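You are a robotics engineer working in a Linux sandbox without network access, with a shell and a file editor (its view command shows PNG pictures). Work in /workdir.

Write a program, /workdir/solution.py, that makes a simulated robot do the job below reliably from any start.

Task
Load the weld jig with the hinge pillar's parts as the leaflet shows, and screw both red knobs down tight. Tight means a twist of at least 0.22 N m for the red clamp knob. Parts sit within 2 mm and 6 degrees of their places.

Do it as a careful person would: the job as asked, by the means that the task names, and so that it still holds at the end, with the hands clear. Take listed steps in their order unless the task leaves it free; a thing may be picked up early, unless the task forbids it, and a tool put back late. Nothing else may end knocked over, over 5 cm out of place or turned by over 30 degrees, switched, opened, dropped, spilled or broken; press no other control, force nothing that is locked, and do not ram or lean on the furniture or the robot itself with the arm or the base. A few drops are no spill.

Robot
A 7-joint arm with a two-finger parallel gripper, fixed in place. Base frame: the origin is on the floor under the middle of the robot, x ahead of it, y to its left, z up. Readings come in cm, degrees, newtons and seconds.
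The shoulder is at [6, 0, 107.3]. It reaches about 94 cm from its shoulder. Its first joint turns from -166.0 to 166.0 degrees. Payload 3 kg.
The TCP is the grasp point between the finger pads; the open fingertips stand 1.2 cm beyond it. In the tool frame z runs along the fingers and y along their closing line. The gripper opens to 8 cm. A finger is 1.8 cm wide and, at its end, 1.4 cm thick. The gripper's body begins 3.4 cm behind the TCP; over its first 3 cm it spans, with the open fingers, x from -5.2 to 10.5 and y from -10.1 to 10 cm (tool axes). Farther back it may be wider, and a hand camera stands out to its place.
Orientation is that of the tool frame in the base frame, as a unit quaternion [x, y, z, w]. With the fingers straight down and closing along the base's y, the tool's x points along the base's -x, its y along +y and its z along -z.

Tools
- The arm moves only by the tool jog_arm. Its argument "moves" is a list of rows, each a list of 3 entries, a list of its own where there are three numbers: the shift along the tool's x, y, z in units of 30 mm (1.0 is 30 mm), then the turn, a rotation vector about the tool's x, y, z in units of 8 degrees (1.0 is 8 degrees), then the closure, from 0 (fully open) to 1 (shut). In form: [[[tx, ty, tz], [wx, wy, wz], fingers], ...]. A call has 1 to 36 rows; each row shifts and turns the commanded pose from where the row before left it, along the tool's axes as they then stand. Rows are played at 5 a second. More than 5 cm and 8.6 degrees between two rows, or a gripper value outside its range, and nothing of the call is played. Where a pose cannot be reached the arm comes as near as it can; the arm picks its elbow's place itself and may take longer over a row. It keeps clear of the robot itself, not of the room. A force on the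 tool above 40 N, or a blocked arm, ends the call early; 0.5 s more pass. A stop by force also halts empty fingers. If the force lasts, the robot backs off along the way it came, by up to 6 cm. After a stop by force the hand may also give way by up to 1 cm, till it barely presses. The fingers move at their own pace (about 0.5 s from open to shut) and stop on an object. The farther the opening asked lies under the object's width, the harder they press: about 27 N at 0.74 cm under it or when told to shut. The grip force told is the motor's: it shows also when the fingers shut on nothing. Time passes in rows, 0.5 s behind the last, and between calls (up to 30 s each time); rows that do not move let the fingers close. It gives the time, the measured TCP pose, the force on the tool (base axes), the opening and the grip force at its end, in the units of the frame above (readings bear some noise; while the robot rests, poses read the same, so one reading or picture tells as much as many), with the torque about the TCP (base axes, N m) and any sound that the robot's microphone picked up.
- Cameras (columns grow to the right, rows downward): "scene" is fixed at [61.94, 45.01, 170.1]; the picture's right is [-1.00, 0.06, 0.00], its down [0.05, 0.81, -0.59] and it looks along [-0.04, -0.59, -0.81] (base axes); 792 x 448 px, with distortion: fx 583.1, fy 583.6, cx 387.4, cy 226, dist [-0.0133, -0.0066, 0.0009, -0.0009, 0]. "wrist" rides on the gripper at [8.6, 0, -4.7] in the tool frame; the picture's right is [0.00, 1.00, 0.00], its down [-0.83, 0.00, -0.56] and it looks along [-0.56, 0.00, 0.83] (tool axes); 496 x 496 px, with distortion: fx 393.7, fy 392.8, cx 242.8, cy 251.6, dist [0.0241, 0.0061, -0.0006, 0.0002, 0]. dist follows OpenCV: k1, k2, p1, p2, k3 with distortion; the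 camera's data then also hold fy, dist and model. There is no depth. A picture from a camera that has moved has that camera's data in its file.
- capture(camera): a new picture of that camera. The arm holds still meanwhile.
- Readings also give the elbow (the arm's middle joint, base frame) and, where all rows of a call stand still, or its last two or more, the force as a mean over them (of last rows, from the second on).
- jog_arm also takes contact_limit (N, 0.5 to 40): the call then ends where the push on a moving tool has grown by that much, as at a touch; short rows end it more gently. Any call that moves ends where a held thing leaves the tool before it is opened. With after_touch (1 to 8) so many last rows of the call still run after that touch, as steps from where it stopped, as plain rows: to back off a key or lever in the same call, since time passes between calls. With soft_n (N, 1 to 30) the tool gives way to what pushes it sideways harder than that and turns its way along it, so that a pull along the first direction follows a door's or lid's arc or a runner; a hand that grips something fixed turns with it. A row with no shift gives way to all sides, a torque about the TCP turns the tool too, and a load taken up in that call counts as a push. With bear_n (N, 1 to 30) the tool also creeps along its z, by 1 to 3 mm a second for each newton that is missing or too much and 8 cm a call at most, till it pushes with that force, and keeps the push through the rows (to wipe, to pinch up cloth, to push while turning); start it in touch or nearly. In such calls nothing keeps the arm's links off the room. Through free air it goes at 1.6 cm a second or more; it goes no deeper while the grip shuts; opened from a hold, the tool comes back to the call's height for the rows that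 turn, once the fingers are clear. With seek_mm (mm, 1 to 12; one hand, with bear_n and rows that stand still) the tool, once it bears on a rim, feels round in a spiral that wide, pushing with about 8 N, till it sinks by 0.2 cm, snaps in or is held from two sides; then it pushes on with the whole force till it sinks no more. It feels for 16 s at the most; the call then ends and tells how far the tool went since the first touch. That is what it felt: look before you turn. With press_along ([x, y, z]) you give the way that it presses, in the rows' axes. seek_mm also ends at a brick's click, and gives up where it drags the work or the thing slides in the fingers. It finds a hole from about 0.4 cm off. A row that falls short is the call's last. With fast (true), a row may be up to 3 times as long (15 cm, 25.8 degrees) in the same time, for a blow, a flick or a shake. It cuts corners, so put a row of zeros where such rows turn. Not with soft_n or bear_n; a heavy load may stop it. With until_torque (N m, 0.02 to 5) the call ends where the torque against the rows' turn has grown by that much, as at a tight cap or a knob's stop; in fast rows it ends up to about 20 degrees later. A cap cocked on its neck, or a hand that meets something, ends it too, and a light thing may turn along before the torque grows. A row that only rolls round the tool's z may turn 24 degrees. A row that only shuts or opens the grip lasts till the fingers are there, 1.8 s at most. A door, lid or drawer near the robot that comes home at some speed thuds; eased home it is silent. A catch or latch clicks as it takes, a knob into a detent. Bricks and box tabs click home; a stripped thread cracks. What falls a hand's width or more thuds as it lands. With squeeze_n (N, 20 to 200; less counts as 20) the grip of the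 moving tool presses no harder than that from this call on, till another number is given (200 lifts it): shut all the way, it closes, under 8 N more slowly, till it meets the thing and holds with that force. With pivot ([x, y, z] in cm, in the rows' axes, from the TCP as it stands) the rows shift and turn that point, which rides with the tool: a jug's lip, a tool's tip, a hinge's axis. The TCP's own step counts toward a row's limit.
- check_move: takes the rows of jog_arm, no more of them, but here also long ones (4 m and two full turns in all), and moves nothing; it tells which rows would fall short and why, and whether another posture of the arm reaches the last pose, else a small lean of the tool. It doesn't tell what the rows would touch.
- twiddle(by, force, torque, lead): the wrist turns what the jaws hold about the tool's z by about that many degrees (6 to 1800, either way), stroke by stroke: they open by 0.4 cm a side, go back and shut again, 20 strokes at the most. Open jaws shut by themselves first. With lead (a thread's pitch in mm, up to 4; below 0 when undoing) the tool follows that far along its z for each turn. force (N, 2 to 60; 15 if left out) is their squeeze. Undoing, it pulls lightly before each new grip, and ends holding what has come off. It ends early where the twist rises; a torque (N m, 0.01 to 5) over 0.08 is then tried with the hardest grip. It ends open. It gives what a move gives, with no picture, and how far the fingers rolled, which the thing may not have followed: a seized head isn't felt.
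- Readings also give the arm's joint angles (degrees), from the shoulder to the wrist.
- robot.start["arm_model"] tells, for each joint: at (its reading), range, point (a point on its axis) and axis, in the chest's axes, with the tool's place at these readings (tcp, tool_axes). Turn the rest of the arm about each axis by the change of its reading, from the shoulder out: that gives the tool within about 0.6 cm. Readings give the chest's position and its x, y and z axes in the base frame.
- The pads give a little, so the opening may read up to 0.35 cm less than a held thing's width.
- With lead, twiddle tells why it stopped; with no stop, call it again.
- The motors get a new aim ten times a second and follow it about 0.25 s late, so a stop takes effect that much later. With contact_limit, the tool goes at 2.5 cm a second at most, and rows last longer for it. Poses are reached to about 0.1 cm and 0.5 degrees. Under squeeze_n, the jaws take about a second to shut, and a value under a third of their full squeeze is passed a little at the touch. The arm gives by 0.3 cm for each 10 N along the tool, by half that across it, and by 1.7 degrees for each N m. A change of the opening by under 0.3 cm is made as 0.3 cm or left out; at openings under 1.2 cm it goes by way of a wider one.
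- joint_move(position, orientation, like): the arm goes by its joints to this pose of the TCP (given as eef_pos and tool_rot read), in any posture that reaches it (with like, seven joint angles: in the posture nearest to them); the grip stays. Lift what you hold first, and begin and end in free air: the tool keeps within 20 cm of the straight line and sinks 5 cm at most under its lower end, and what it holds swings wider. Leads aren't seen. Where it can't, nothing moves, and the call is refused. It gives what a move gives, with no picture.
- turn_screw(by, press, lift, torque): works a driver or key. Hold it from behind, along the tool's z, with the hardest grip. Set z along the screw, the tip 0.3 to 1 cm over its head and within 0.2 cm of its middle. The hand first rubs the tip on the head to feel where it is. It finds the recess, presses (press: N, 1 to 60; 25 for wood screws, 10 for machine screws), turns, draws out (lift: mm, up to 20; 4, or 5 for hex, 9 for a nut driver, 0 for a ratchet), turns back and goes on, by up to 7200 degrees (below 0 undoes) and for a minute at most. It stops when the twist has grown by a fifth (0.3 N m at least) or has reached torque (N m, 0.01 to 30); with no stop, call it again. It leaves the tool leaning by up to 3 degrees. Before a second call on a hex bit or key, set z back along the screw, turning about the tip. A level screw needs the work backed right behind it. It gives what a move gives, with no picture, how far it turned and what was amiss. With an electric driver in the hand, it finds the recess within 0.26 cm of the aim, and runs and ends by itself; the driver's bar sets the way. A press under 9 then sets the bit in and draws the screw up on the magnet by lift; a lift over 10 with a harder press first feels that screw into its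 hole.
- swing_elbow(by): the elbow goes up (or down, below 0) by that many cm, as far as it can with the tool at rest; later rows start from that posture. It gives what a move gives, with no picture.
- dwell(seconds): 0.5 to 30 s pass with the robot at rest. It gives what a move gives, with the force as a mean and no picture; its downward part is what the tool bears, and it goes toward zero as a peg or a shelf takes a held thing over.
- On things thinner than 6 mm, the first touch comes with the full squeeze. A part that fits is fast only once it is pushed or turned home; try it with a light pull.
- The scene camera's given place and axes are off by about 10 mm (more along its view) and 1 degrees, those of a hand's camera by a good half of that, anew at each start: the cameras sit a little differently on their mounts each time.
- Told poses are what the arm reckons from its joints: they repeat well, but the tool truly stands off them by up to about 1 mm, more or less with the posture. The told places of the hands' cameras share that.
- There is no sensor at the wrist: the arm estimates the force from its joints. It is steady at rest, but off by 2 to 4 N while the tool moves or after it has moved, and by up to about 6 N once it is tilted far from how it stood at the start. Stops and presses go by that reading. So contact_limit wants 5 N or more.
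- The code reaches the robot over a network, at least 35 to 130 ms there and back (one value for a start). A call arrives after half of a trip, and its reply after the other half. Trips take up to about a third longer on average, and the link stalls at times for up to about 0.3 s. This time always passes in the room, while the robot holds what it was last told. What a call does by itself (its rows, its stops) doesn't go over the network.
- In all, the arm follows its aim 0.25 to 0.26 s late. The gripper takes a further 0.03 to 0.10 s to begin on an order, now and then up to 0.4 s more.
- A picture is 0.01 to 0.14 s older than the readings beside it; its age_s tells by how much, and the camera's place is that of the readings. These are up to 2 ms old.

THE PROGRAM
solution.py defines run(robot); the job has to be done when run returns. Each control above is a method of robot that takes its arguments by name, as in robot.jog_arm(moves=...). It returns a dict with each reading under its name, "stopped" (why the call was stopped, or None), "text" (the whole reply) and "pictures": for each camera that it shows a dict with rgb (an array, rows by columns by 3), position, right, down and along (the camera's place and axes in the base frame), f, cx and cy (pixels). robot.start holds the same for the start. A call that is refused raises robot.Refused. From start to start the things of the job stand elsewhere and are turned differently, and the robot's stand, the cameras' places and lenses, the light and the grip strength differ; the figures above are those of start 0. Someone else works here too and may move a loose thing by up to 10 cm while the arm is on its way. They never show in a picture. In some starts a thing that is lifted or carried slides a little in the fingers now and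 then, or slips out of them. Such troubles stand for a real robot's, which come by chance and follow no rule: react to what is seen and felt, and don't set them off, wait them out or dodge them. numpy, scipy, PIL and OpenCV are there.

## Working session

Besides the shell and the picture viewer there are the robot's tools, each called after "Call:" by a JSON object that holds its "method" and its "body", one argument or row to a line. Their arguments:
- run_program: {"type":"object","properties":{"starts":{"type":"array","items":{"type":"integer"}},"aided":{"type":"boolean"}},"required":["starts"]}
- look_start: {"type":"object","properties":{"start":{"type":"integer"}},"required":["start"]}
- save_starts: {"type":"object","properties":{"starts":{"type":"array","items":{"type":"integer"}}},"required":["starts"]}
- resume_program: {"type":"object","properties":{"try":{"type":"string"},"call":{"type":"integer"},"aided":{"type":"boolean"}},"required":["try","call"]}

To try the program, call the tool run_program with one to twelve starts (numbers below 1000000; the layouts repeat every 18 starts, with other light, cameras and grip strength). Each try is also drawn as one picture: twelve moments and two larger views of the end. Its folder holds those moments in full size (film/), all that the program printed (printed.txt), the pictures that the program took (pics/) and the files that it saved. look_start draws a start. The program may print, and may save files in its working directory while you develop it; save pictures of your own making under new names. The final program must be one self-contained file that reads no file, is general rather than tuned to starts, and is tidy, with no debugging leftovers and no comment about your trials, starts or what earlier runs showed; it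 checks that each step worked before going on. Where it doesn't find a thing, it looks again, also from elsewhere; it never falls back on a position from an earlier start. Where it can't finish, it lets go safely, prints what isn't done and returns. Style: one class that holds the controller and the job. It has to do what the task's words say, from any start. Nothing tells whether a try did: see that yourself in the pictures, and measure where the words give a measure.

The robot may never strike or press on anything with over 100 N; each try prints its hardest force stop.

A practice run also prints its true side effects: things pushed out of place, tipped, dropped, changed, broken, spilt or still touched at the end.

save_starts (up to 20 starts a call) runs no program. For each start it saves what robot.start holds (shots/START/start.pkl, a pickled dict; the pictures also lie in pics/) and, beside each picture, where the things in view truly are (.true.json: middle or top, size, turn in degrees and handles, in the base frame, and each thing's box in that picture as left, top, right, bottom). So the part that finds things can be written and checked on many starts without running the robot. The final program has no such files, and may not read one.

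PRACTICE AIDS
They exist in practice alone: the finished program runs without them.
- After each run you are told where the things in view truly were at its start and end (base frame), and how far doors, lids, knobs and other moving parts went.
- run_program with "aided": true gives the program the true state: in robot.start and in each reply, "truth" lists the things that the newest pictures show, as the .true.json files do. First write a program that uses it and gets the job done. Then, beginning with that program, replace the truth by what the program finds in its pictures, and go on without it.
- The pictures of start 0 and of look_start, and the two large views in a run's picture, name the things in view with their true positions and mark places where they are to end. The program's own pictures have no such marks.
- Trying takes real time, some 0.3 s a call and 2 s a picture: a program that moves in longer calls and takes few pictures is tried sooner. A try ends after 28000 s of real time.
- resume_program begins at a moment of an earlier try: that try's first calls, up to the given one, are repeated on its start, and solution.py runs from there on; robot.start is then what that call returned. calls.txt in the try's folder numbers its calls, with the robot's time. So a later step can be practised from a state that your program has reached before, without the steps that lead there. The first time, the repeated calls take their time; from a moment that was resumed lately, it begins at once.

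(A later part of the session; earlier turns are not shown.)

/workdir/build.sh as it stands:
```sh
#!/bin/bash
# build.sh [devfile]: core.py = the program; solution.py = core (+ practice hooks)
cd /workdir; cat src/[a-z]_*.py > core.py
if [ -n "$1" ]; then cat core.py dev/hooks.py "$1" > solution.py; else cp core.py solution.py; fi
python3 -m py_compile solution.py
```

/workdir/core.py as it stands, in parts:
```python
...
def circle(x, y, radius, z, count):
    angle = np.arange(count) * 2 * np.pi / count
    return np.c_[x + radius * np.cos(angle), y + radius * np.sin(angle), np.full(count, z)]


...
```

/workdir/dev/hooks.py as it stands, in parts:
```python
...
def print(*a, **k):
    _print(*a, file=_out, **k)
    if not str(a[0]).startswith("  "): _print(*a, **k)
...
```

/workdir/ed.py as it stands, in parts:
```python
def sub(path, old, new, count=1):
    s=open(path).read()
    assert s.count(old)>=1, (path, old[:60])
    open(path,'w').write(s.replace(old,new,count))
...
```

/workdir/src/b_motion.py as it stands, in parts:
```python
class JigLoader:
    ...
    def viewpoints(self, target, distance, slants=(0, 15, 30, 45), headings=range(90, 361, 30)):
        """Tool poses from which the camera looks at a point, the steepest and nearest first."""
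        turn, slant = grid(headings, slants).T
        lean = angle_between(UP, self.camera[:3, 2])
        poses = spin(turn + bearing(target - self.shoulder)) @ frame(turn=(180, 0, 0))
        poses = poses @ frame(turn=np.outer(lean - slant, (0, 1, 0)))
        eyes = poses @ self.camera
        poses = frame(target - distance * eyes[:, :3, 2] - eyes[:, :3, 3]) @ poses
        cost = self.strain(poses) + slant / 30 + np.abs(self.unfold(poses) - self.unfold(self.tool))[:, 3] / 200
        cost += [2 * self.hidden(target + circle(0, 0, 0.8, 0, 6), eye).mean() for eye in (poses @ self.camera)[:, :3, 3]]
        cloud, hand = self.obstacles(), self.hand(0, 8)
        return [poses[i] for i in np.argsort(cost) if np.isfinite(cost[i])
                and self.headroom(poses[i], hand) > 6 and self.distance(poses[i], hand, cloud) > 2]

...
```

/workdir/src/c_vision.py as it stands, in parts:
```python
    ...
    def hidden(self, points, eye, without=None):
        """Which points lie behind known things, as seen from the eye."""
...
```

```bash
cd /workdir && cat src/f_job.py; cat dev/hooks.py dev/full.py dev/drops.py
```

```text
    # ---------------------------------------------------------------- handling a part

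    def holding(self):
        """Whether the fingers' gap is that of the held part."""
        width = self.grasp.width
        return max(0.4 * width, width - 0.5) < self.state["finger_gap"] < width + 0.5

    def measure_hold(self, wide=True):
        """Measures how the held part lies in the fingers; returns the share of its edges that fits."""
        view, thing = self.look(), self.held
        steady = self.fit([view], thing, thing.pose, [0.03] * 3 + [0.5] * 3, view.tool, reaches=(3, 2))[1]
        pose, share = self.locate(view, thing, thing.pose, (0.3, 0.1, 0.3, 2, 4, 2), view.tool)
        if share < 0.55 and wide:
            wider = self.locate(view, thing, thing.pose, (0.8, 0.1, 0.8, 2, 10, 2), view.tool, step=0.22)
            pose, share = wider if wider[1] > share + 0.1 else (pose, share)
        if share > max(steady + 0.1, 0.4 if wide else 0.55):
            thing.pose, self.grasp.part = pose, inv(view.tool) @ pose
        return max(share, steady)

    def check_hold(self):
        """Whether the held part is felt and seen in the fingers."""
        return self.holding() and self.measure_hold() > 0.4

    def holding_at(self, pose):
        """The tool's pose that puts the held part at a pose."""
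        return pose @ inv(self.grasp.part)

    def let_go(self):
        """Frees the held part and draws the hand back from it."""
        self.set_fingers(self.grasp.release)
        self.held.pose, self.held = self.tool @ self.grasp.part, None
        self.rise(3, 0.6)
        self.glide(raised(self.aim @ frame((0, 0, -2)), 2))

    def set_down(self, tool):
        """Takes the tool to a pose where the held part touches down, and lets go.
        Tells whether the part was still in the fingers then."""
        if self.holding() and not self.travel(raised(tool, 3)) and self.holding():
            tool = raised(self.aim, self.bench + 1.3 - self.aim[2, 3])
        if self.holding() and self.feel(raised(tool, 0.8)):
            self.feel(raised(tool, 0.05), 0.25)
        kept = self.holding()
        self.let_go()
        return kept

    def put_back(self):
        """Gives up a hold. The part, if it is still there, goes back to where it was taken; it is then looked for."""
        thing = self.held
        self.setbacks += self.holding()
        self.set_down(self.grasp.start @ self.grasp.tool)
        self.forget(thing)

    def pick(self, thing, plan):
        """Looks at a part from close by, grips it as planned and lifts it; tells whether it is in the fingers."""
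        self.set_fingers(plan.take)
        if not self.travel(raised(plan.start @ plan.tool @ frame((0, 0, -4)), 4)):
            self.setbacks += 1
            return False
        pose, share = self.locate(self.look(), thing, plan.start, (0.5, 0.5, 0, 0, 0, 4))
        if share < (0.35 if thing.examined else 0.72 if MODELS[thing.kind].folds == 1 else 0.5):
            self.forget(thing)
            return False
        thing.pose = plan.start = pose
        grip = pose @ plan.tool
        back = unit(UP - grip[2, 1] * grip[:3, 1])
        self.glide(frame(4 * back) @ grip)
        if self.feel(frame(0.8 * back) @ grip):
            self.feel(grip, 0.25)
        if not self.near(self.tool, grip, 0.35, 3):
            self.glide(frame(5 * back) @ self.aim, 0.8)
            self.setbacks += 1
            self.forget(thing)
            return False
        self.set_fingers(5.6 if thing.kind == "channel" else 0)
        self.held, self.grasp = thing, plan
        miss = (inv(self.tool) @ grip)[:3, 3]
        plan.part = frame(miss * (1, 0, 1)) @ plan.part
        if self.holding() and self.feel(raised(self.aim, 3), 0.5, 16):
            if self.check_hold():
                return True
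            self.put_back()
        else:
            self.setbacks += 1
            self.let_go()
            self.forget(thing)
        return False

    def stage(self, thing):
        """Moves a part that can't go straight to its seat to a spot where it is easier to take."""
        spot = self.free_spot(thing)
        plan = self.plan_staging(thing, spot) if spot is not None else None
        if not plan:
            self.setbacks += 1
            self.forget(thing)
        elif self.pick(thing, plan):
            if self.travel(self.holding_at(raised(plan.end, 3))):
                self.measure_hold()
            if self.set_down(self.holding_at(plan.end)) and plan.end[2, 2] > 0.999:
                thing.pose, thing.staged, thing.examined = plan.end, True, False
            else:
                self.forget(thing)

    def is_seated(self, kind, pose, seat, slack=1.0):
        model = MODELS[kind]
        offset = max(inv(seat) @ pose @ model.twins, key=np.trace)
        turn = turn_of(offset) * (1, 1, model.folds <= 2)
        return norm(offset[:2, 3]) < 0.25 * slack and abs(offset[2, 3]) < 0.28 * slack and norm(turn) < 4 * slack

    def has_room(self, tool):
        """Whether the hand can stand at a pose and open there."""
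        boxes = self.hand(self.grasp.width, self.grasp.release)
        return np.isfinite(self.strain(tool)) and self.distance(tool, boxes, self.obstacles()) > -0.05

    def lower(self, pose):
        """Lowers the held part from the tips of its pins to a pose; tells whether it went down.
        Where it rubs on the way, it is eased a little and goes on."""
        kind, goal = self.held.kind, self.holding_at(raised(pose, 0.1))
        if self.feel(raised(goal, ENTRY[kind] - 1), 0.2):
            for shift in circle(0, 0, 0.05, 0.15, 4):
                if self.feel(goal, 0.35, 8) or not self.holding() or self.near(self.tool, goal, 0.25, 3):
                    break
                goal = self.holding_at(raised(frame(shift * (1, 1, 0)) @ pose, 0.1))
                self.glide(raised(goal, self.tool[2, 3] - goal[2, 3] + shift[2]))
        if not self.holding():
            return False
        self.measure_hold(wide=False)
        return self.is_seated(kind, self.held.pose, raised(self.grasp.end, 0.1), 1.4)

    def start_thread(self, pose):
        """Sets the held knob on its stud and turns it a little; a light pull tells whether it took."""
        self.feel(self.holding_at(raised(pose, 0.2)), 0.15)
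        height = (self.tool @ self.grasp.part)[2, 3] - pose[2, 3] - 0.08
        turned = self.holding_at(raised(pose, height) @ spin(np.arange(0, -61, -6)))
        return (self.holding() and not self.follow(turned)
                and not self.feel(raised(self.aim, 0.8), 0.1) and self.holding())

    def insert(self):
        """Carries the held part over its seat and brings it onto the pins, trying again if it catches."""
        kind, end = self.held.kind, self.grasp.end
        hover = raised(end, max(ENTRY[kind] + 1, self.bench + 6.2 - end[2, 3]))
        if not self.travel(self.holding_at(hover)):
            return False
        for shift in [(0, 0, 0), (0, 0, 0), *circle(0, 0, 0.17, 0, 4)]:
            if not self.check_hold() or not self.has_room(self.holding_at(raised(end, 0.1))):
                return False
            pose = frame(shift) @ end
            self.glide(self.holding_at(frame(shift) @ hover), 1.0)
            if self.holding() and self.feel(self.holding_at(raised(pose, ENTRY[kind] + 0.35))):
                if self.start_thread(pose) if kind == "knob" else self.lower(pose):
                    return True
            if self.holding():
                self.rise(self.holding_at(hover)[2, 3] - self.aim[2, 3], 0.5)
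        return False

    def tighten(self, seat):
        """Screws down the knob that stands on a stud; tells whether the twist rose as asked."""
        self.set_fingers(5.2)
        centred = self.fold(np.array([*raised(seat, 2.7)[:3, 3], 180, 0, 0]))
        if not self.travel(raised(centred, 4)) or not self.feel(centred):
            return False
        roll = self.state["joint angles"][6]
        for torque in KNOB_TORQUES:
            self.state = self.robot.twiddle(by=1800, lead=1.25, torque=torque)
            if self.state["stopped"]:
                break
        tight = "twist" in (self.state["stopped"] or "")
        self.aim = self.tool
        rolled = self.state["joint angles"][6] - roll
        rolled += (turn_of(inv(centred) @ self.aim)[2] - rolled + 180) % 360 - 180
        self.follow(self.aim @ spin(np.linspace(0, -rolled, int(abs(rolled) / 7) + 2)))
        self.rise(5)
        return tight

    def inspect(self, thing, seat):
        """Looks whether a part sits on its seat, from elsewhere too if need be."""
        for headings in (None, (120, 150), (210, 240)):
            view = self.look_at(seat[:3, 3], 18, slants=(15, 30), headings=headings) if headings else self.look()
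            if view:
                pose, share = self.locate(view, thing, seat, (0.2, 0.2, 0.2, 2, 2, 3))
                if share > 0.5 and self.is_seated(thing.kind, pose, seat):
                    return True
        return False

    # ---------------------------------------------------------------- the job

    def open_seats(self, kind):
        taken = [thing.seat for thing in self.things if thing.kind == kind]
        return [seat for seat in SEATS[kind] if seat not in taken]

    def seat_under(self, thing):
        """The open seat that a part is found on, or None. A knob may stand anywhere on its thread."""
        for seat in self.open_seats(thing.kind):
            for height in (0, 0.5, 1) if thing.kind == "knob" else [0]:
                if self.is_seated(thing.kind, thing.pose, raised(self.seat_pose(seat), height), 1.2):
                    return seat
        return None

    def bring(self, thing):
        """Takes a part to one of the open seats and returns that seat; or, failing that, nearer to being fitted."""
        seats = self.open_seats(thing.kind)
        plan = self.plan_fitting(thing, seats) if self.stands(thing) or thing.kind == "channel" else None
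        if not plan or plan.cost > 7 + 5 * thing.staged + 2 * self.setbacks:
            self.stage(thing)
        elif self.pick(thing, plan):
            if not self.insert():
                self.put_back()
                return None
            self.let_go()
            if thing.kind == "knob" or self.inspect(thing, plan.end):
                return seats[plan.goal]
            self.setbacks += 1
            self.forget(thing)
        return None

    def advance(self, thing):
        """One attempt to get a loose part fitted."""
        seat = self.seat_under(thing) or self.bring(thing)
        if seat:
            pose = self.seat_pose(seat)
            if thing.kind != "knob" or (self.tighten(pose) and self.inspect(thing, pose)):
                thing.pose, thing.seat, self.setbacks = pose, seat, 0
            else:
                self.setbacks += 1
                self.forget(thing)

    def load(self, kind):
        """Fills all seats of a kind, first with the parts that have fallen; tells whether that worked."""
        for _ in range(3 * len(SEATS[kind]) + 14):
            if not self.open_seats(kind) or self.setbacks > 7:
                break
            if self.lost is not None or not self.loose(kind):
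                self.search(kind)
            if not self.loose(kind):
                break
            self.advance(max(self.loose(kind), key=lambda thing: (not self.stands(thing), thing.staged, thing.share)))
        return not self.open_seats(kind)

    def work(self):
        """Does the job; returns what could not be done, or None."""
        if not self.find_jig():
            return "the jig was not found"
        self.find_leaflet()
        if not self.calibrate():
            return "the jig could not be measured"
        self.survey()
        for kind in SEATS:
            self.search(kind)
        for step, kind in enumerate(SEATS):
            if not self.load(kind):
                return "not fitted: " + ", ".join(list(SEATS)[step:])
        return None

    def run(self):
        try:
            undone = self.work()
        except self.robot.Refused as refusal:
            undone = f"the robot refused a move ({refusal})"
        self.aim = self.tool
        if self.held:
            self.put_back()
        self.rise(max(0, self.bench + 22 - self.aim[2, 3]), 2)
        print(f"Not done: {undone}." if undone else "The jig is loaded and both knobs are tight.")


def run(robot):
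    JigLoader(robot).run()


# ======== practice hooks ========
import pickle, time
np.set_printoptions(precision=3, suppress=True, linewidth=200)
LOG = []
_out = open("verbose.txt", "w", buffering=1)
_print = print
def print(*a, **k):
    _print(*a, file=_out, **k)
    if not str(a[0]).startswith("  "): _print(*a, **k)
_look = JigLoader.look
class _Spy:
    def __init__(s, robot): s.r = robot; s.start = robot.start; s.Refused = robot.Refused; s.n = 0; s.truth = robot.start.get('truth'); s.verbose = True
    def __getattr__(s, name):
        def call(**kw):
            out = getattr(s.r, name)(**kw); s.n += 1
            if name == 'capture':
                s.pic = out['pictures']['wrist']; s.truth = out.get('truth')
            elif s.verbose:
                extra = [x for x in out['text'].split('\n') if x.split(':')[0] not in ('time_s','eef_pos','tool_rot','force','moment','finger_gap','finger_force','joint angles','elbow','chest position','chest axes') and not x.startswith(('joints allow', 'mean force', 'stopped'))]
                k = {a: (len(b) if a == 'moves' else b) for a, b in kw.items()}
                if 'eef_pos' in out:
                    if out['stopped'] and not any(w in out['stopped'] for w in ('changed by as much', 'twist at the wrist')): print(f"  STOP #{s.n}", out['stopped'][:150])
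                    print(f"  #{s.n} {name} {k} t{out['time_s']} p{out['eef_pos']} F{out['force']} gap {out['finger_gap']} {out['finger_force']} q{[round(x) for x in out['joint angles']]}", (out['stopped'] or '')[:70], extra or '')
                else: print(f"  #{s.n} {name} {k}", out['text'])
            return out
        return call
def look(self):
    import sys
    v = _look(self)
    f = sys._getframe(1); names = []
    while f and len(names) < 3: names.append(f.f_code.co_name); f = f.f_back
    pic = {k: x for k, x in self.robot.pic.items() if k != 'rgb'}
    v.n = self.robot.n
    LOG.append(dict(n=self.robot.n, tag=names, pic=pic, state={k: x for k, x in self.state.items() if k not in ('pictures', 'truth', 'text')}, truth=self.robot.truth, mount=self.mount.copy(), bench=self.bench, camera=self.camera, bias=self.bias, tint=self.tint,
                    things=[dict(kind=t.kind, pose=t.pose.copy(), seat=t.seat, held=t is self.held, share=getattr(t, 'share', 0)) for t in self.things], part=None if not self.held else self.grasp.part.copy()))
    print(f'  #{self.robot.n} look', names[:2])
    pickle.dump(LOG, open('log.pkl', 'wb'))
    return v
JigLoader.look = look
def six(T): return np.r_[T[:3, 3], turn_of(T)]
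def _wrap(name, show):
    f = getattr(JigLoader, name)
    def g(self, *a, **k):
        t = time.process_time(); r = f(self, *a, **k)
        print(show(self, r, *a, **k), f'[{time.process_time() - t:.1f}s]')
        return r
    setattr(JigLoader, name, g)
def _truth(j, kind, pose):
    names = {'long pillar channel':'channel','black hinge plate':'hinge plate','brown bulkhead':'bulkhead','crush tube':'tube','yellow clamp bridge':'bridge','round weld nut':'nut','short closing plate':'closing plate','black saddle bracket':'saddle','red clamp knob':'knob'}
    t = j.robot.truth or []
    if isinstance(t, dict): t = t.get('things') or []
    c = carry(pose, MODELS[kind].middle[None])[0]
    t = [x for x in t if names.get(x['name']) == kind]
    if not t: return ''
    x = min(t, key=lambda x: norm(np.array(x['centre']) - c))
    return f"truth-est {np.round(np.array(x['centre']) - c, 2)} yaw {(x['yaw'] - bearing(pose[:3, 0]) + 90) % 180 - 90:.1f} tilt {x.get('tilt')}"
def _loc(j, r, view, thing, pose, spread, basis=None, **k):
    b = frame(pose[:3, 3]) if basis is None else basis
    d = inv(b) @ r[0] @ inv(pose) @ b; d[:3, 3] = (r[0] - pose)[:3, 3] @ b[:3, :3]
    LOG[-1].setdefault('fits', []).append(dict(kind=thing.kind, pose=r[0], share=r[1], prior=pose)); pickle.dump(LOG, open('log.pkl', 'wb'))
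    return f"  locate {thing.kind} share {r[1]:.2f} moved {six(d).round(2)} jig-frame {six(inv(j.jig.pose) @ r[0]).round(2) if j.jig else ''} {_truth(j, thing.kind, r[0])}"
_wrap('locate', _loc)
def _plan(j, p, th, *a, **k):
    return f"  plan {th.kind} r {norm((th.pose[:3,3]-j.shoulder)[:2]):.1f} " + (f"cost {p.cost:.2f} w {p.width} tcp {inv(p.part)[:3,3].round(2)} pick {j.unfold(p.start@p.tool)[3:].round()} put {j.unfold(p.end@inv(p.part))[3:].round()} tilt {_tilt(p.start)}->{_tilt(p.end)}" if p else 'NONE')
def _tilt(T): return round(float(angle_between(UP, T[:3, 2])))
def _rec(j, r, views, kind, centre):
    LOG[-1]['rec'] = dict(ns=[v.n for v in views], kind=kind, centre=centre, pose=r[0], share=r[1]); pickle.dump(LOG, open('log.pkl', 'wb'))
    return f"  recognise {kind} #{j.robot.n} {r[1]:.2f} " + ('' if r[0] is None else f"J {carry(inv(j.jig.pose) @ r[0], MODELS[kind].middle[None])[0].round(1)} tilt {_tilt(r[0])} side {bearing(-r[0][2,:3]):.0f} {_truth(j, kind, r[0])}")
_wrap('plan_fitting', _plan)
_wrap('plan_staging', _plan)
_wrap('recognise', _rec)
_wrap('feel', lambda j, r, goal, *a, **k: f"  felt {r} {six(inv(goal) @ j.tool).round(2)}")
_wrap('calibrate', lambda j, r: f"  calibrated {r} jig {six(j.jig.pose)} mount {six(j.mount)} bias {j.bias} cam {j.camera[:3,3]}")
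_wrap('survey', lambda j, r, *a, **k: f"  survey {[(t.kind, round(t.share, 2)) for t in j.things if t.seat is None and t.kind in SEATS]}")
_wrap('pick', lambda j, r, th, *a: f"  pick {th.kind} {r} #{j.robot.n}")
_wrap('insert', lambda j, r, *a: f"  insert {r} #{j.robot.n}")
for _n in ('lower', 'start_thread', 'check_hold', 'has_room', 'tighten', 'travel'):
    _wrap(_n, lambda j, r, *a, _n=_n: f"  {_n} {r} #{j.robot.n} {j.held.kind if j.held else ''}")
_wrap('inspect', lambda j, r, th, *a: f"  inspect {th.kind} {r} #{j.robot.n}")
_wrap('stage', lambda j, r, th: f"  stage {th.kind} #{j.robot.n}")
_wrap('forget', lambda j, r, th: f"  forget {th.kind} #{j.robot.n} at {th.pose[:3,3].round(1)}")
_wrap('load', lambda j, r, kind: f"{'  ' if r else ''}load {kind} {r} #{j.robot.n}")
def run(robot):
    j = JigLoader(_Spy(robot)); j.run()
    print('end', j.robot.n, 'calls', len(LOG), 'pics', round(time.process_time()), 's cpu')
# practice only: opens the fingers at random moments of a carry, to rehearse the recovery
RATE = 0.55
_rng = None; _count = {}
_travel = JigLoader.travel
def travel(self, goal):
    key = (self.held.kind, len(self.open_seats(self.held.kind))) if self.held else None
    if self.held and _count.get(key, 0) < 1 and _rng.random() < (0.25 if key[0] == 'channel' else RATE):
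        path = self.route(goal)
        if len(path) > 8:
            _count[key] = _count.get(key, 0) + 1
            k = int(_rng.integers(1, len(path) + 1)) if _rng.random() < 0.6 else int(_rng.integers(max(1, len(path) - 9), len(path) + 1))
            rows = self.rows(path[:k + 2])
            rows += [[[0, 0, 0], [0, 0, 0], 0]] * (k + 2 - len(rows))
            for row in rows[k:]: row[2] = 1 - (2.0 if key[0] == 'channel' else min(8, self.grasp.width + 1.6)) / 8
            cut = max(0, len(rows) - 36)
            for first in range(0, cut, 36): self.robot.jog_arm(moves=rows[first:min(first + 36, cut)])
            self.state = self.robot.jog_arm(moves=rows[cut:]); self.aim = self.tool
            self.set_fingers(2.0 if key[0] == 'channel' else 0)
            print(f"  DROP {key[0]} #{self.robot.n} row {k}/{len(path)} J {(inv(self.jig.pose) @ self.tool @ self.grasp.part)[:3,3].round(1)} holding {self.holding()}")
            if not self.holding(): return False
    return _travel(self, goal)
JigLoader.travel = travel
_load = JigLoader.load
def load(self, kind):
    ok = _load(self, kind); self.setbacks = 0
    return ok or kind not in ('channel', 'closing plate')
JigLoader.load = load
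def run(robot):
    global _rng
    _rng = np.random.default_rng(int(robot.start['pictures']['wrist']['rgb'].sum()))
    j = JigLoader(_Spy(robot)); j.run()
    print('end', j.robot.n, 'calls', len(LOG), 'pics', round(time.process_time()), 's cpu', sum(_count.values()), 'drops')
```

```bash
cd /workdir && cat ed.py lg.sh && python3 - <<'E'
from ed import *
sub(B,"""        cost += [2 * self.hidden(target + circle(0, 0, 0.8, 0, 6), eye).mean() for eye in (poses @ self.camera)[:, :3, 3]]
""","""        around = target + circle(0, 0, 0.8, 0, 6)
        cost += [2 * self.hidden(around, eye).mean() for eye in (poses @ self.camera)[:, :3, 3]]
""")
sub(H,"""            out = getattr(s.r, name)(**kw); s.n += 1
""","""            if time.time() - _T0 > 3300: print('WALL LIMIT', s.n); raise RuntimeError('wall limit')
            out = getattr(s.r, name)(**kw); s.n += 1
""")
sub(H,"LOG = []\n","LOG = []; _T0 = time.time()\n")
E
sed -i 's/^RATE = .*/RATE = 0.35/' dev/drops.py; ./build.sh dev/drops.py
```

```text
def sub(path, old, new, count=1):
    s=open(path).read()
    assert s.count(old)>=1, (path, old[:60])
    open(path,'w').write(s.replace(old,new,count))
def between(path, a, b, new):
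    s=open(path).read(); i=s.index(a); j=s.index(b,i) if b else len(s)
    open(path,'w').write(s[:i]+new+s[j:])
A,B,C,D,P,F=['src/'+n+'.py' for n in 'a_head b_motion c_vision d_find e_plan f_job'.split()];H='dev/hooks.py'
#!/bin/bash
# lg.sh RUN from to : compact log between call numbers
awk -v a=$2 -v b=$3 '{ if (match($0,/^  #[0-9]+/)) n=substr($0,4,RLENGTH-3)+0; if (n>=a && n<=b) print }' runs/$1/verbose.txt | sed "s/{'moves': \([0-9]*\), 'contact_limit': 7}/f\1/; s/{'moves': \([0-9]*\)}/m\1/; s/ jog_arm//; s/ q\[[^]]*\]//; s/stopped in row/ROW/; s/the force on the tool changed.*/touch/; s/ \[[0-9.]*s\]$//; s/  */ /g; s/ t[0-9.]* p/ /; s/jig-frame/J/; s/truth-est/te/; s/locate //; s/ share//" | cut -c1-${4:-210}
```

Call:
{"method": "run_program", "body": {
  "starts": [1,2,4,6,11,12],
  "aided": true
}}

```text
start 1: the program ran to its end; ended at 1698 s after 920 calls; force stops 1, the hardest at 40 N; side effects: none; picture: runs/017_start1/film.png
truly, at the start (base frame, cm): long pillar channel middle [23.7, 52.8, 75.5], turned -121.0 degrees; black hinge plate middle [72.1, -11.2, 75.1], turned -90.0 degrees; brown bulkhead middle [1.3, 63.3, 75.3], turned 172.0 degrees; crush tube middle [47.9, 47.5, 76.1], turned 18.0 degrees; yellow clamp bridge middle [58.6, 40.9, 75.3], turned 10.0 degrees; black hinge plate middle [74.7, 1.2, 75.1], turned -32.0 degrees; brown bulkhead middle [13.7, 63.8, 75.3], turned -75.0 degrees; crush tube middle [36.3, 19.5, 76.1], turned -179.0 degrees; yellow clamp bridge middle [67.7, 31.5, 75.3], turned -155.0 degrees; round weld nut middle [47.1, 8.5, 74.6], turned 83.0 degrees; round weld nut middle [31.9, 23.0, 74.6], turned 70.0 degrees; round weld nut middle [21.9, 33.1, 74.6], turned 15.0 degrees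; round weld nut middle [58.6, -3.4, 74.6], turned 3.0 degrees; short closing plate middle [62.9, 10.5, 75.3], turned 61.0 degrees; black saddle bracket middle [82.6, 7.7, 74.8], turned 173.0 degrees; red clamp knob middle [82.1, 26.8, 75.2], turned 37.0 degrees
truly, at the end (base frame, cm): long pillar channel middle [44.2, 32.8, 77.7], turned -45.0 degrees; black hinge plate middle [51.8, 25.2, 77.5], turned -45.0 degrees; crush tube middle [40.1, 37.0, 78.4], turned 69.0 degrees; yellow clamp bridge middle [58.6, 40.9, 75.3], turned 10.0 degrees; black hinge plate middle [36.5, 40.5, 77.5], turned 135.0 degrees; yellow clamp bridge middle [67.7, 31.5, 75.3], turned -155.0 degrees; round weld nut middle [37.8, 41.5, 77.3], turned 129.0 degrees; round weld nut middle [35.5, 39.2, 77.3], turned 33.0 degrees; short closing plate middle [44.2, 32.9, 80.4], turned 135.0 degrees; black saddle bracket middle [82.6, 7.7, 74.8], turned 173.0 degrees; red clamp knob middle [82.1, 26.8, 75.2], turned 37.0 degrees; red clamp knob middle [77.6, 19.1, 75.2], turned -74.0 degrees; marker pen middle [107.5, 28.3, 74.9], turned -60.0 degrees
load closing plate False #919 [108.9s]
Not done: not fitted: closing plate, saddle, bridge, knob.
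end 920 calls 277 pics 334 s cpu 6 drops

start 2: the program ran to its end; ended at 1911 s after 778 calls; force stops 0; side effects: none; picture: runs/017_start2/film.png
truly, at the start (base frame, cm): long pillar channel middle [17.3, 75.8, 75.5], turned 41.0 degrees; black hinge plate middle [65.0, 8.0, 75.1], turned 13.0 degrees; brown bulkhead middle [-8.1, 74.6, 75.3], turned -136.0 degrees; crush tube middle [48.3, 57.5, 76.1], turned -43.0 degrees; yellow clamp bridge middle [40.7, 61.6, 75.3], turned 160.0 degrees; black hinge plate middle [35.8, 25.4, 75.1], turned -63.0 degrees; brown bulkhead middle [2.8, 80.5, 75.3], turned 85.0 degrees; crush tube middle [9.7, 51.6, 76.1], turned -33.0 degrees; yellow clamp bridge middle [58.8, 41.5, 75.3], turned -162.0 degrees; round weld nut middle [21.9, 66.8, 74.6], turned -77.0 degrees; round weld nut middle [16.1, 52.5, 74.6], turned -95.0 degrees; round weld nut middle [19.0, 40.1, 74.6], turned 23.0 degrees; round weld nut middle [21.8, 44.6, 74.6], turned 76.0 degrees; short closing plate middle [52.1, 21.4, 75.3], turned 42.0 degrees; black saddle bracket middle [66.6, 31.7, 74.8], turned -24.0 degrees; red clamp knob middle [71.4, 23.7, 75.2], turned 92.0 degrees
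truly, at the end (base frame, cm): long pillar channel middle [33.6, 50.6, 77.7], turned 135.0 degrees; black hinge plate middle [41.2, 42.9, 77.5], turned -45.0 degrees; crush tube middle [29.5, 54.6, 78.4], turned 9.0 degrees; yellow clamp bridge middle [37.6, 46.5, 80.8], turned 134.0 degrees; black hinge plate middle [25.9, 58.2, 77.5], turned 135.0 degrees; yellow clamp bridge middle [43.4, 54.3, 75.3], turned 50.0 degrees; round weld nut middle [27.2, 59.2, 77.3], turned -149.0 degrees; round weld nut middle [25.0, 56.9, 77.3], turned -125.0 degrees; short closing plate middle [33.6, 50.6, 80.6], turned 135.0 degrees; black saddle bracket middle [33.5, 50.6, 80.3], turned 134.0 degrees; red clamp knob middle [37.7, 46.5, 83.3], turned -161.0 degrees; red clamp knob middle [29.5, 54.7, 83.1], turned -87.0 degrees; leaflet middle [55.5, 71.2, 87.3], turned -44.0 degrees
load bulkhead False #386 [117.1s]
load bridge False #666 [73.7s]
The jig is loaded and both knobs are tight.
end 778 calls 255 pics 372 s cpu 5 drops

start 4: the program ran to its end; ended at 1345 s after 624 calls; force stops 0; side effects: none; picture: runs/017_start4/film.png
truly, at the start (base frame, cm): long pillar channel middle [61.1, 50.0, 75.5], turned 6.0 degrees; black hinge plate middle [55.7, -29.4, 75.1], turned -74.0 degrees; brown bulkhead middle [48.2, 68.6, 75.3], turned -28.0 degrees; crush tube middle [66.6, 37.3, 76.1], turned 4.0 degrees; yellow clamp bridge middle [66.0, 26.0, 75.3], turned 0.0 degrees; black hinge plate middle [44.3, -27.5, 75.1], turned -147.0 degrees; brown bulkhead middle [57.9, 65.9, 75.3], turned 131.0 degrees; crush tube middle [46.3, 26.9, 76.1], turned -129.0 degrees; yellow clamp bridge middle [58.7, -16.7, 75.3], turned 173.0 degrees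; round weld nut middle [38.1, 2.4, 74.6], turned -35.0 degrees; round weld nut middle [65.4, 16.6, 74.6], turned 76.0 degrees; round weld nut middle [41.8, 27.4, 74.6], turned -97.0 degrees; round weld nut middle [52.5, 39.8, 74.6], turned 111.0 degrees; short closing plate middle [39.7, -10.0, 75.3], turned -78.0 degrees; black saddle bracket middle [67.9, -20.7, 74.8], turned 12.0 degrees; red clamp knob middle [75.1, -18.2, 75.2], turned 42.0 degrees
truly, at the end (base frame, cm): long pillar channel middle [54.5, 17.0, 77.7], turned 90.0 degrees; black hinge plate middle [54.5, 27.9, 77.5], turned 90.0 degrees; brown bulkhead middle [54.5, 18.7, 77.7], turned 90.0 degrees; crush tube middle [54.5, 22.8, 78.4], turned 34.0 degrees; crush tube middle [43.9, 25.7, 74.9], turned -89.0 degrees; round weld nut middle [56.1, 27.6, 77.3], turned 76.0 degrees; round weld nut middle [52.9, 27.6, 77.3], turned 77.0 degrees; short closing plate middle [52.6, 13.6, 82.9], turned 68.0 degrees; spring clamp middle [95.1, 61.6, 75.3], turned -70.0 degrees
load tube False #494 [119.9s]
load closing plate False #623 [126.0s]
Not done: not fitted: closing plate, saddle, bridge, knob.
end 624 calls 223 pics 293 s cpu 3 drops

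start 6: the program ran to its end; ended at 1803 s after 864 calls; force stops 0; side effects: wj knob0 on the floor; picture: runs/017_start6/film.png
truly, at the start (base frame, cm): long pillar channel middle [54.9, 47.6, 75.5], turned 6.0 degrees; black hinge plate middle [43.1, -35.2, 75.1], turned -83.0 degrees; brown bulkhead middle [40.1, 35.3, 75.3], turned -83.0 degrees; crush tube middle [44.1, 16.4, 76.1], turned 66.0 degrees; yellow clamp bridge middle [68.2, 18.5, 75.3], turned -158.0 degrees; black hinge plate middle [68.8, -1.4, 75.1], turned -167.0 degrees; brown bulkhead middle [53.6, 59.7, 75.3], turned -97.0 degrees; crush tube middle [66.3, 5.8, 76.1], turned -130.0 degrees; yellow clamp bridge middle [66.8, 10.1, 75.3], turned -87.0 degrees; round weld nut middle [56.9, 66.5, 74.6], turned -179.0 degrees; round weld nut middle [43.4, 3.4, 74.6], turned -123.0 degrees; round weld nut middle [38.1, 22.5, 74.6], turned -109.0 degrees; round weld nut middle [43.8, 26.8, 74.6], turned 156.0 degrees; short closing plate middle [45.6, -11.4, 75.3], turned -58.0 degrees; black saddle bracket middle [53.1, -36.6, 74.8], turned -23.0 degrees; red clamp knob middle [66.8, -28.7, 75.2], turned -123.0 degrees
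truly, at the end (base frame, cm): long pillar channel middle [54.5, 17.0, 77.7], turned 90.0 degrees; black hinge plate middle [54.5, 27.8, 77.5], turned 90.0 degrees; crush tube middle [54.5, 22.7, 78.4], turned 96.0 degrees; yellow clamp bridge middle [54.5, 11.1, 80.6], turned 90.0 degrees; black hinge plate middle [54.5, 6.1, 77.5], turned -90.0 degrees; crush tube middle [54.6, 11.2, 78.4], turned -124.0 degrees; yellow clamp bridge middle [54.5, 22.8, 80.6], turned 90.0 degrees; round weld nut middle [56.9, 66.5, 74.6], turned -179.0 degrees; round weld nut middle [56.1, 6.4, 77.3], turned -139.0 degrees; round weld nut middle [46.3, 27.5, 74.6], turned -54.0 degrees; round weld nut middle [43.8, 26.8, 74.6], turned 156.0 degrees; short closing plate middle [54.5, 17.0, 80.4], turned 90.0 degrees; black saddle bracket middle [54.5, 17.0, 80.1], turned 92.0 degrees; red clamp knob middle [15.3, -22.3, 1.7], turned 170.0 degrees; red clamp knob middle [54.5, 11.2, 83.1], turned 91.0 degrees; leaflet middle [84.3, 24.5, 87.3], turned -91.0 degrees
load nut False #369 [100.2s]
load knob False #863 [29.1s]
The jig is loaded and both knobs are tight.
end 864 calls 268 pics 313 s cpu 5 drops

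start 11: the program ran to its end; ended at 1932 s after 925 calls; force stops 0; side effects: none; picture: runs/017_start11/film.png
truly, at the start (base frame, cm): long pillar channel middle [27.0, 69.7, 75.5], turned 45.0 degrees; black hinge plate middle [70.3, 1.8, 75.1], turned 67.0 degrees; brown bulkhead middle [12.7, 70.2, 75.3], turned 165.0 degrees; crush tube middle [53.0, 28.7, 76.1], turned 88.0 degrees; yellow clamp bridge middle [66.1, 39.2, 75.3], turned -156.0 degrees; black hinge plate middle [83.8, 22.5, 75.1], turned -113.0 degrees; brown bulkhead middle [17.1, 76.6, 75.3], turned 48.0 degrees; crush tube middle [47.1, 57.3, 76.1], turned 104.0 degrees; yellow clamp bridge middle [50.6, 52.0, 75.3], turned -66.0 degrees; round weld nut middle [8.0, 77.9, 74.6], turned 111.0 degrees; round weld nut middle [41.6, 55.5, 74.6], turned 117.0 degrees; round weld nut middle [38.0, 28.3, 74.6], turned 176.0 degrees; round weld nut middle [42.4, 25.1, 74.6], turned 157.0 degrees; short closing plate middle [63.6, 20.0, 75.3], turned 14.0 degrees; black saddle bracket middle [78.0, 14.1, 74.8], turned 167.0 degrees; red clamp knob middle [60.4, 33.6, 75.2], turned 41.0 degrees
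truly, at the end (base frame, cm): long pillar channel middle [40.7, 43.5, 77.7], turned 135.0 degrees; black hinge plate middle [32.9, 51.2, 77.5], turned 135.0 degrees; brown bulkhead middle [12.7, 70.2, 75.3], turned 165.0 degrees; yellow clamp bridge middle [44.8, 39.4, 80.6], turned 136.0 degrees; black hinge plate middle [48.4, 35.8, 77.5], turned -45.0 degrees; brown bulkhead middle [17.1, 76.6, 75.3], turned 48.0 degrees; crush tube middle [47.1, 57.3, 76.1], turned 104.0 degrees; yellow clamp bridge middle [36.6, 47.7, 80.6], turned 135.0 degrees; round weld nut middle [34.3, 52.1, 77.3], turned 80.0 degrees; round weld nut middle [32.0, 49.9, 77.3], turned 102.0 degrees; round weld nut middle [48.3, 33.9, 77.3], turned 110.0 degrees; short closing plate middle [40.7, 43.5, 80.4], turned 135.0 degrees; black saddle bracket middle [29.7, 41.1, 74.8], turned -138.0 degrees; red clamp knob middle [44.8, 39.4, 83.1], turned 97.0 degrees; red clamp knob middle [36.6, 47.6, 83.1], turned 141.0 degrees; leaflet middle [63.1, 63.9, 87.3], turned -43.0 degrees
load nut False #397 [93.1s]
load bulkhead False #432 [5.8s]
load tube False #484 [13.6s]
load saddle False #658 [58.8s]
The jig is loaded and both knobs are tight.
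end 925 calls 203 pics 275 s cpu 5 drops

start 12: the program did not end by itself; ended at 263 s after 140 calls; force stops 0; side effects: none; picture: runs/017_start12/film.png
truly, at the start (base frame, cm): long pillar channel middle [14.9, 62.7, 75.5], turned 38.0 degrees; black hinge plate middle [61.0, -3.7, 75.1], turned -3.0 degrees; brown bulkhead middle [-1.3, 65.2, 75.3], turned 28.0 degrees; crush tube middle [15.7, 49.0, 76.1], turned 148.0 degrees; yellow clamp bridge middle [32.8, 25.9, 75.3], turned -112.0 degrees; black hinge plate middle [67.4, 8.4, 75.1], turned 75.0 degrees; brown bulkhead middle [11.3, 76.7, 75.3], turned 86.0 degrees; crush tube middle [16.2, 38.1, 76.1], turned -4.0 degrees; yellow clamp bridge middle [54.3, 39.9, 75.3], turned -155.0 degrees; round weld nut middle [36.5, 57.4, 74.6], turned -103.0 degrees; round weld nut middle [-2.1, 53.7, 74.6], turned 101.0 degrees; round weld nut middle [33.7, 16.2, 74.6], turned -116.0 degrees; round weld nut middle [19.6, 41.2, 74.6], turned 12.0 degrees; short closing plate middle [52.7, 13.0, 75.3], turned 36.0 degrees; black saddle bracket middle [67.8, 23.4, 74.8], turned 171.0 degrees; red clamp knob middle [62.7, 35.5, 75.2], turned -93.0 degrees
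truly, at the end (base frame, cm): long pillar channel middle [37.1, 40.0, 77.7], turned 135.0 degrees; black hinge plate middle [44.8, 32.3, 77.5], turned -45.0 degrees; brown bulkhead middle [-1.3, 65.2, 75.3], turned 28.0 degrees; crush tube middle [15.7, 49.0, 76.1], turned 148.0 degrees; yellow clamp bridge middle [32.8, 25.9, 75.3], turned -112.0 degrees; black hinge plate middle [29.4, 47.6, 77.5], turned 135.0 degrees; brown bulkhead middle [11.3, 76.7, 75.3], turned 86.0 degrees; crush tube middle [16.2, 38.1, 76.1], turned -4.0 degrees; yellow clamp bridge middle [54.3, 39.9, 75.3], turned -155.0 degrees; round weld nut middle [30.8, 50.2, 77.6], turned 87.0 degrees; round weld nut middle [-2.1, 53.7, 74.6], turned 101.0 degrees; round weld nut middle [33.7, 16.2, 74.6], turned -116.0 degrees; round weld nut middle [19.6, 41.2, 74.6], turned 12.0 degrees; short closing plate middle [52.7, 13.0, 75.3], turned 36.0 degrees; black saddle bracket middle [67.8, 23.4, 74.8], turned 171.0 degrees; red clamp knob middle [62.7, 35.5, 75.2], turned -93.0 degrees
```

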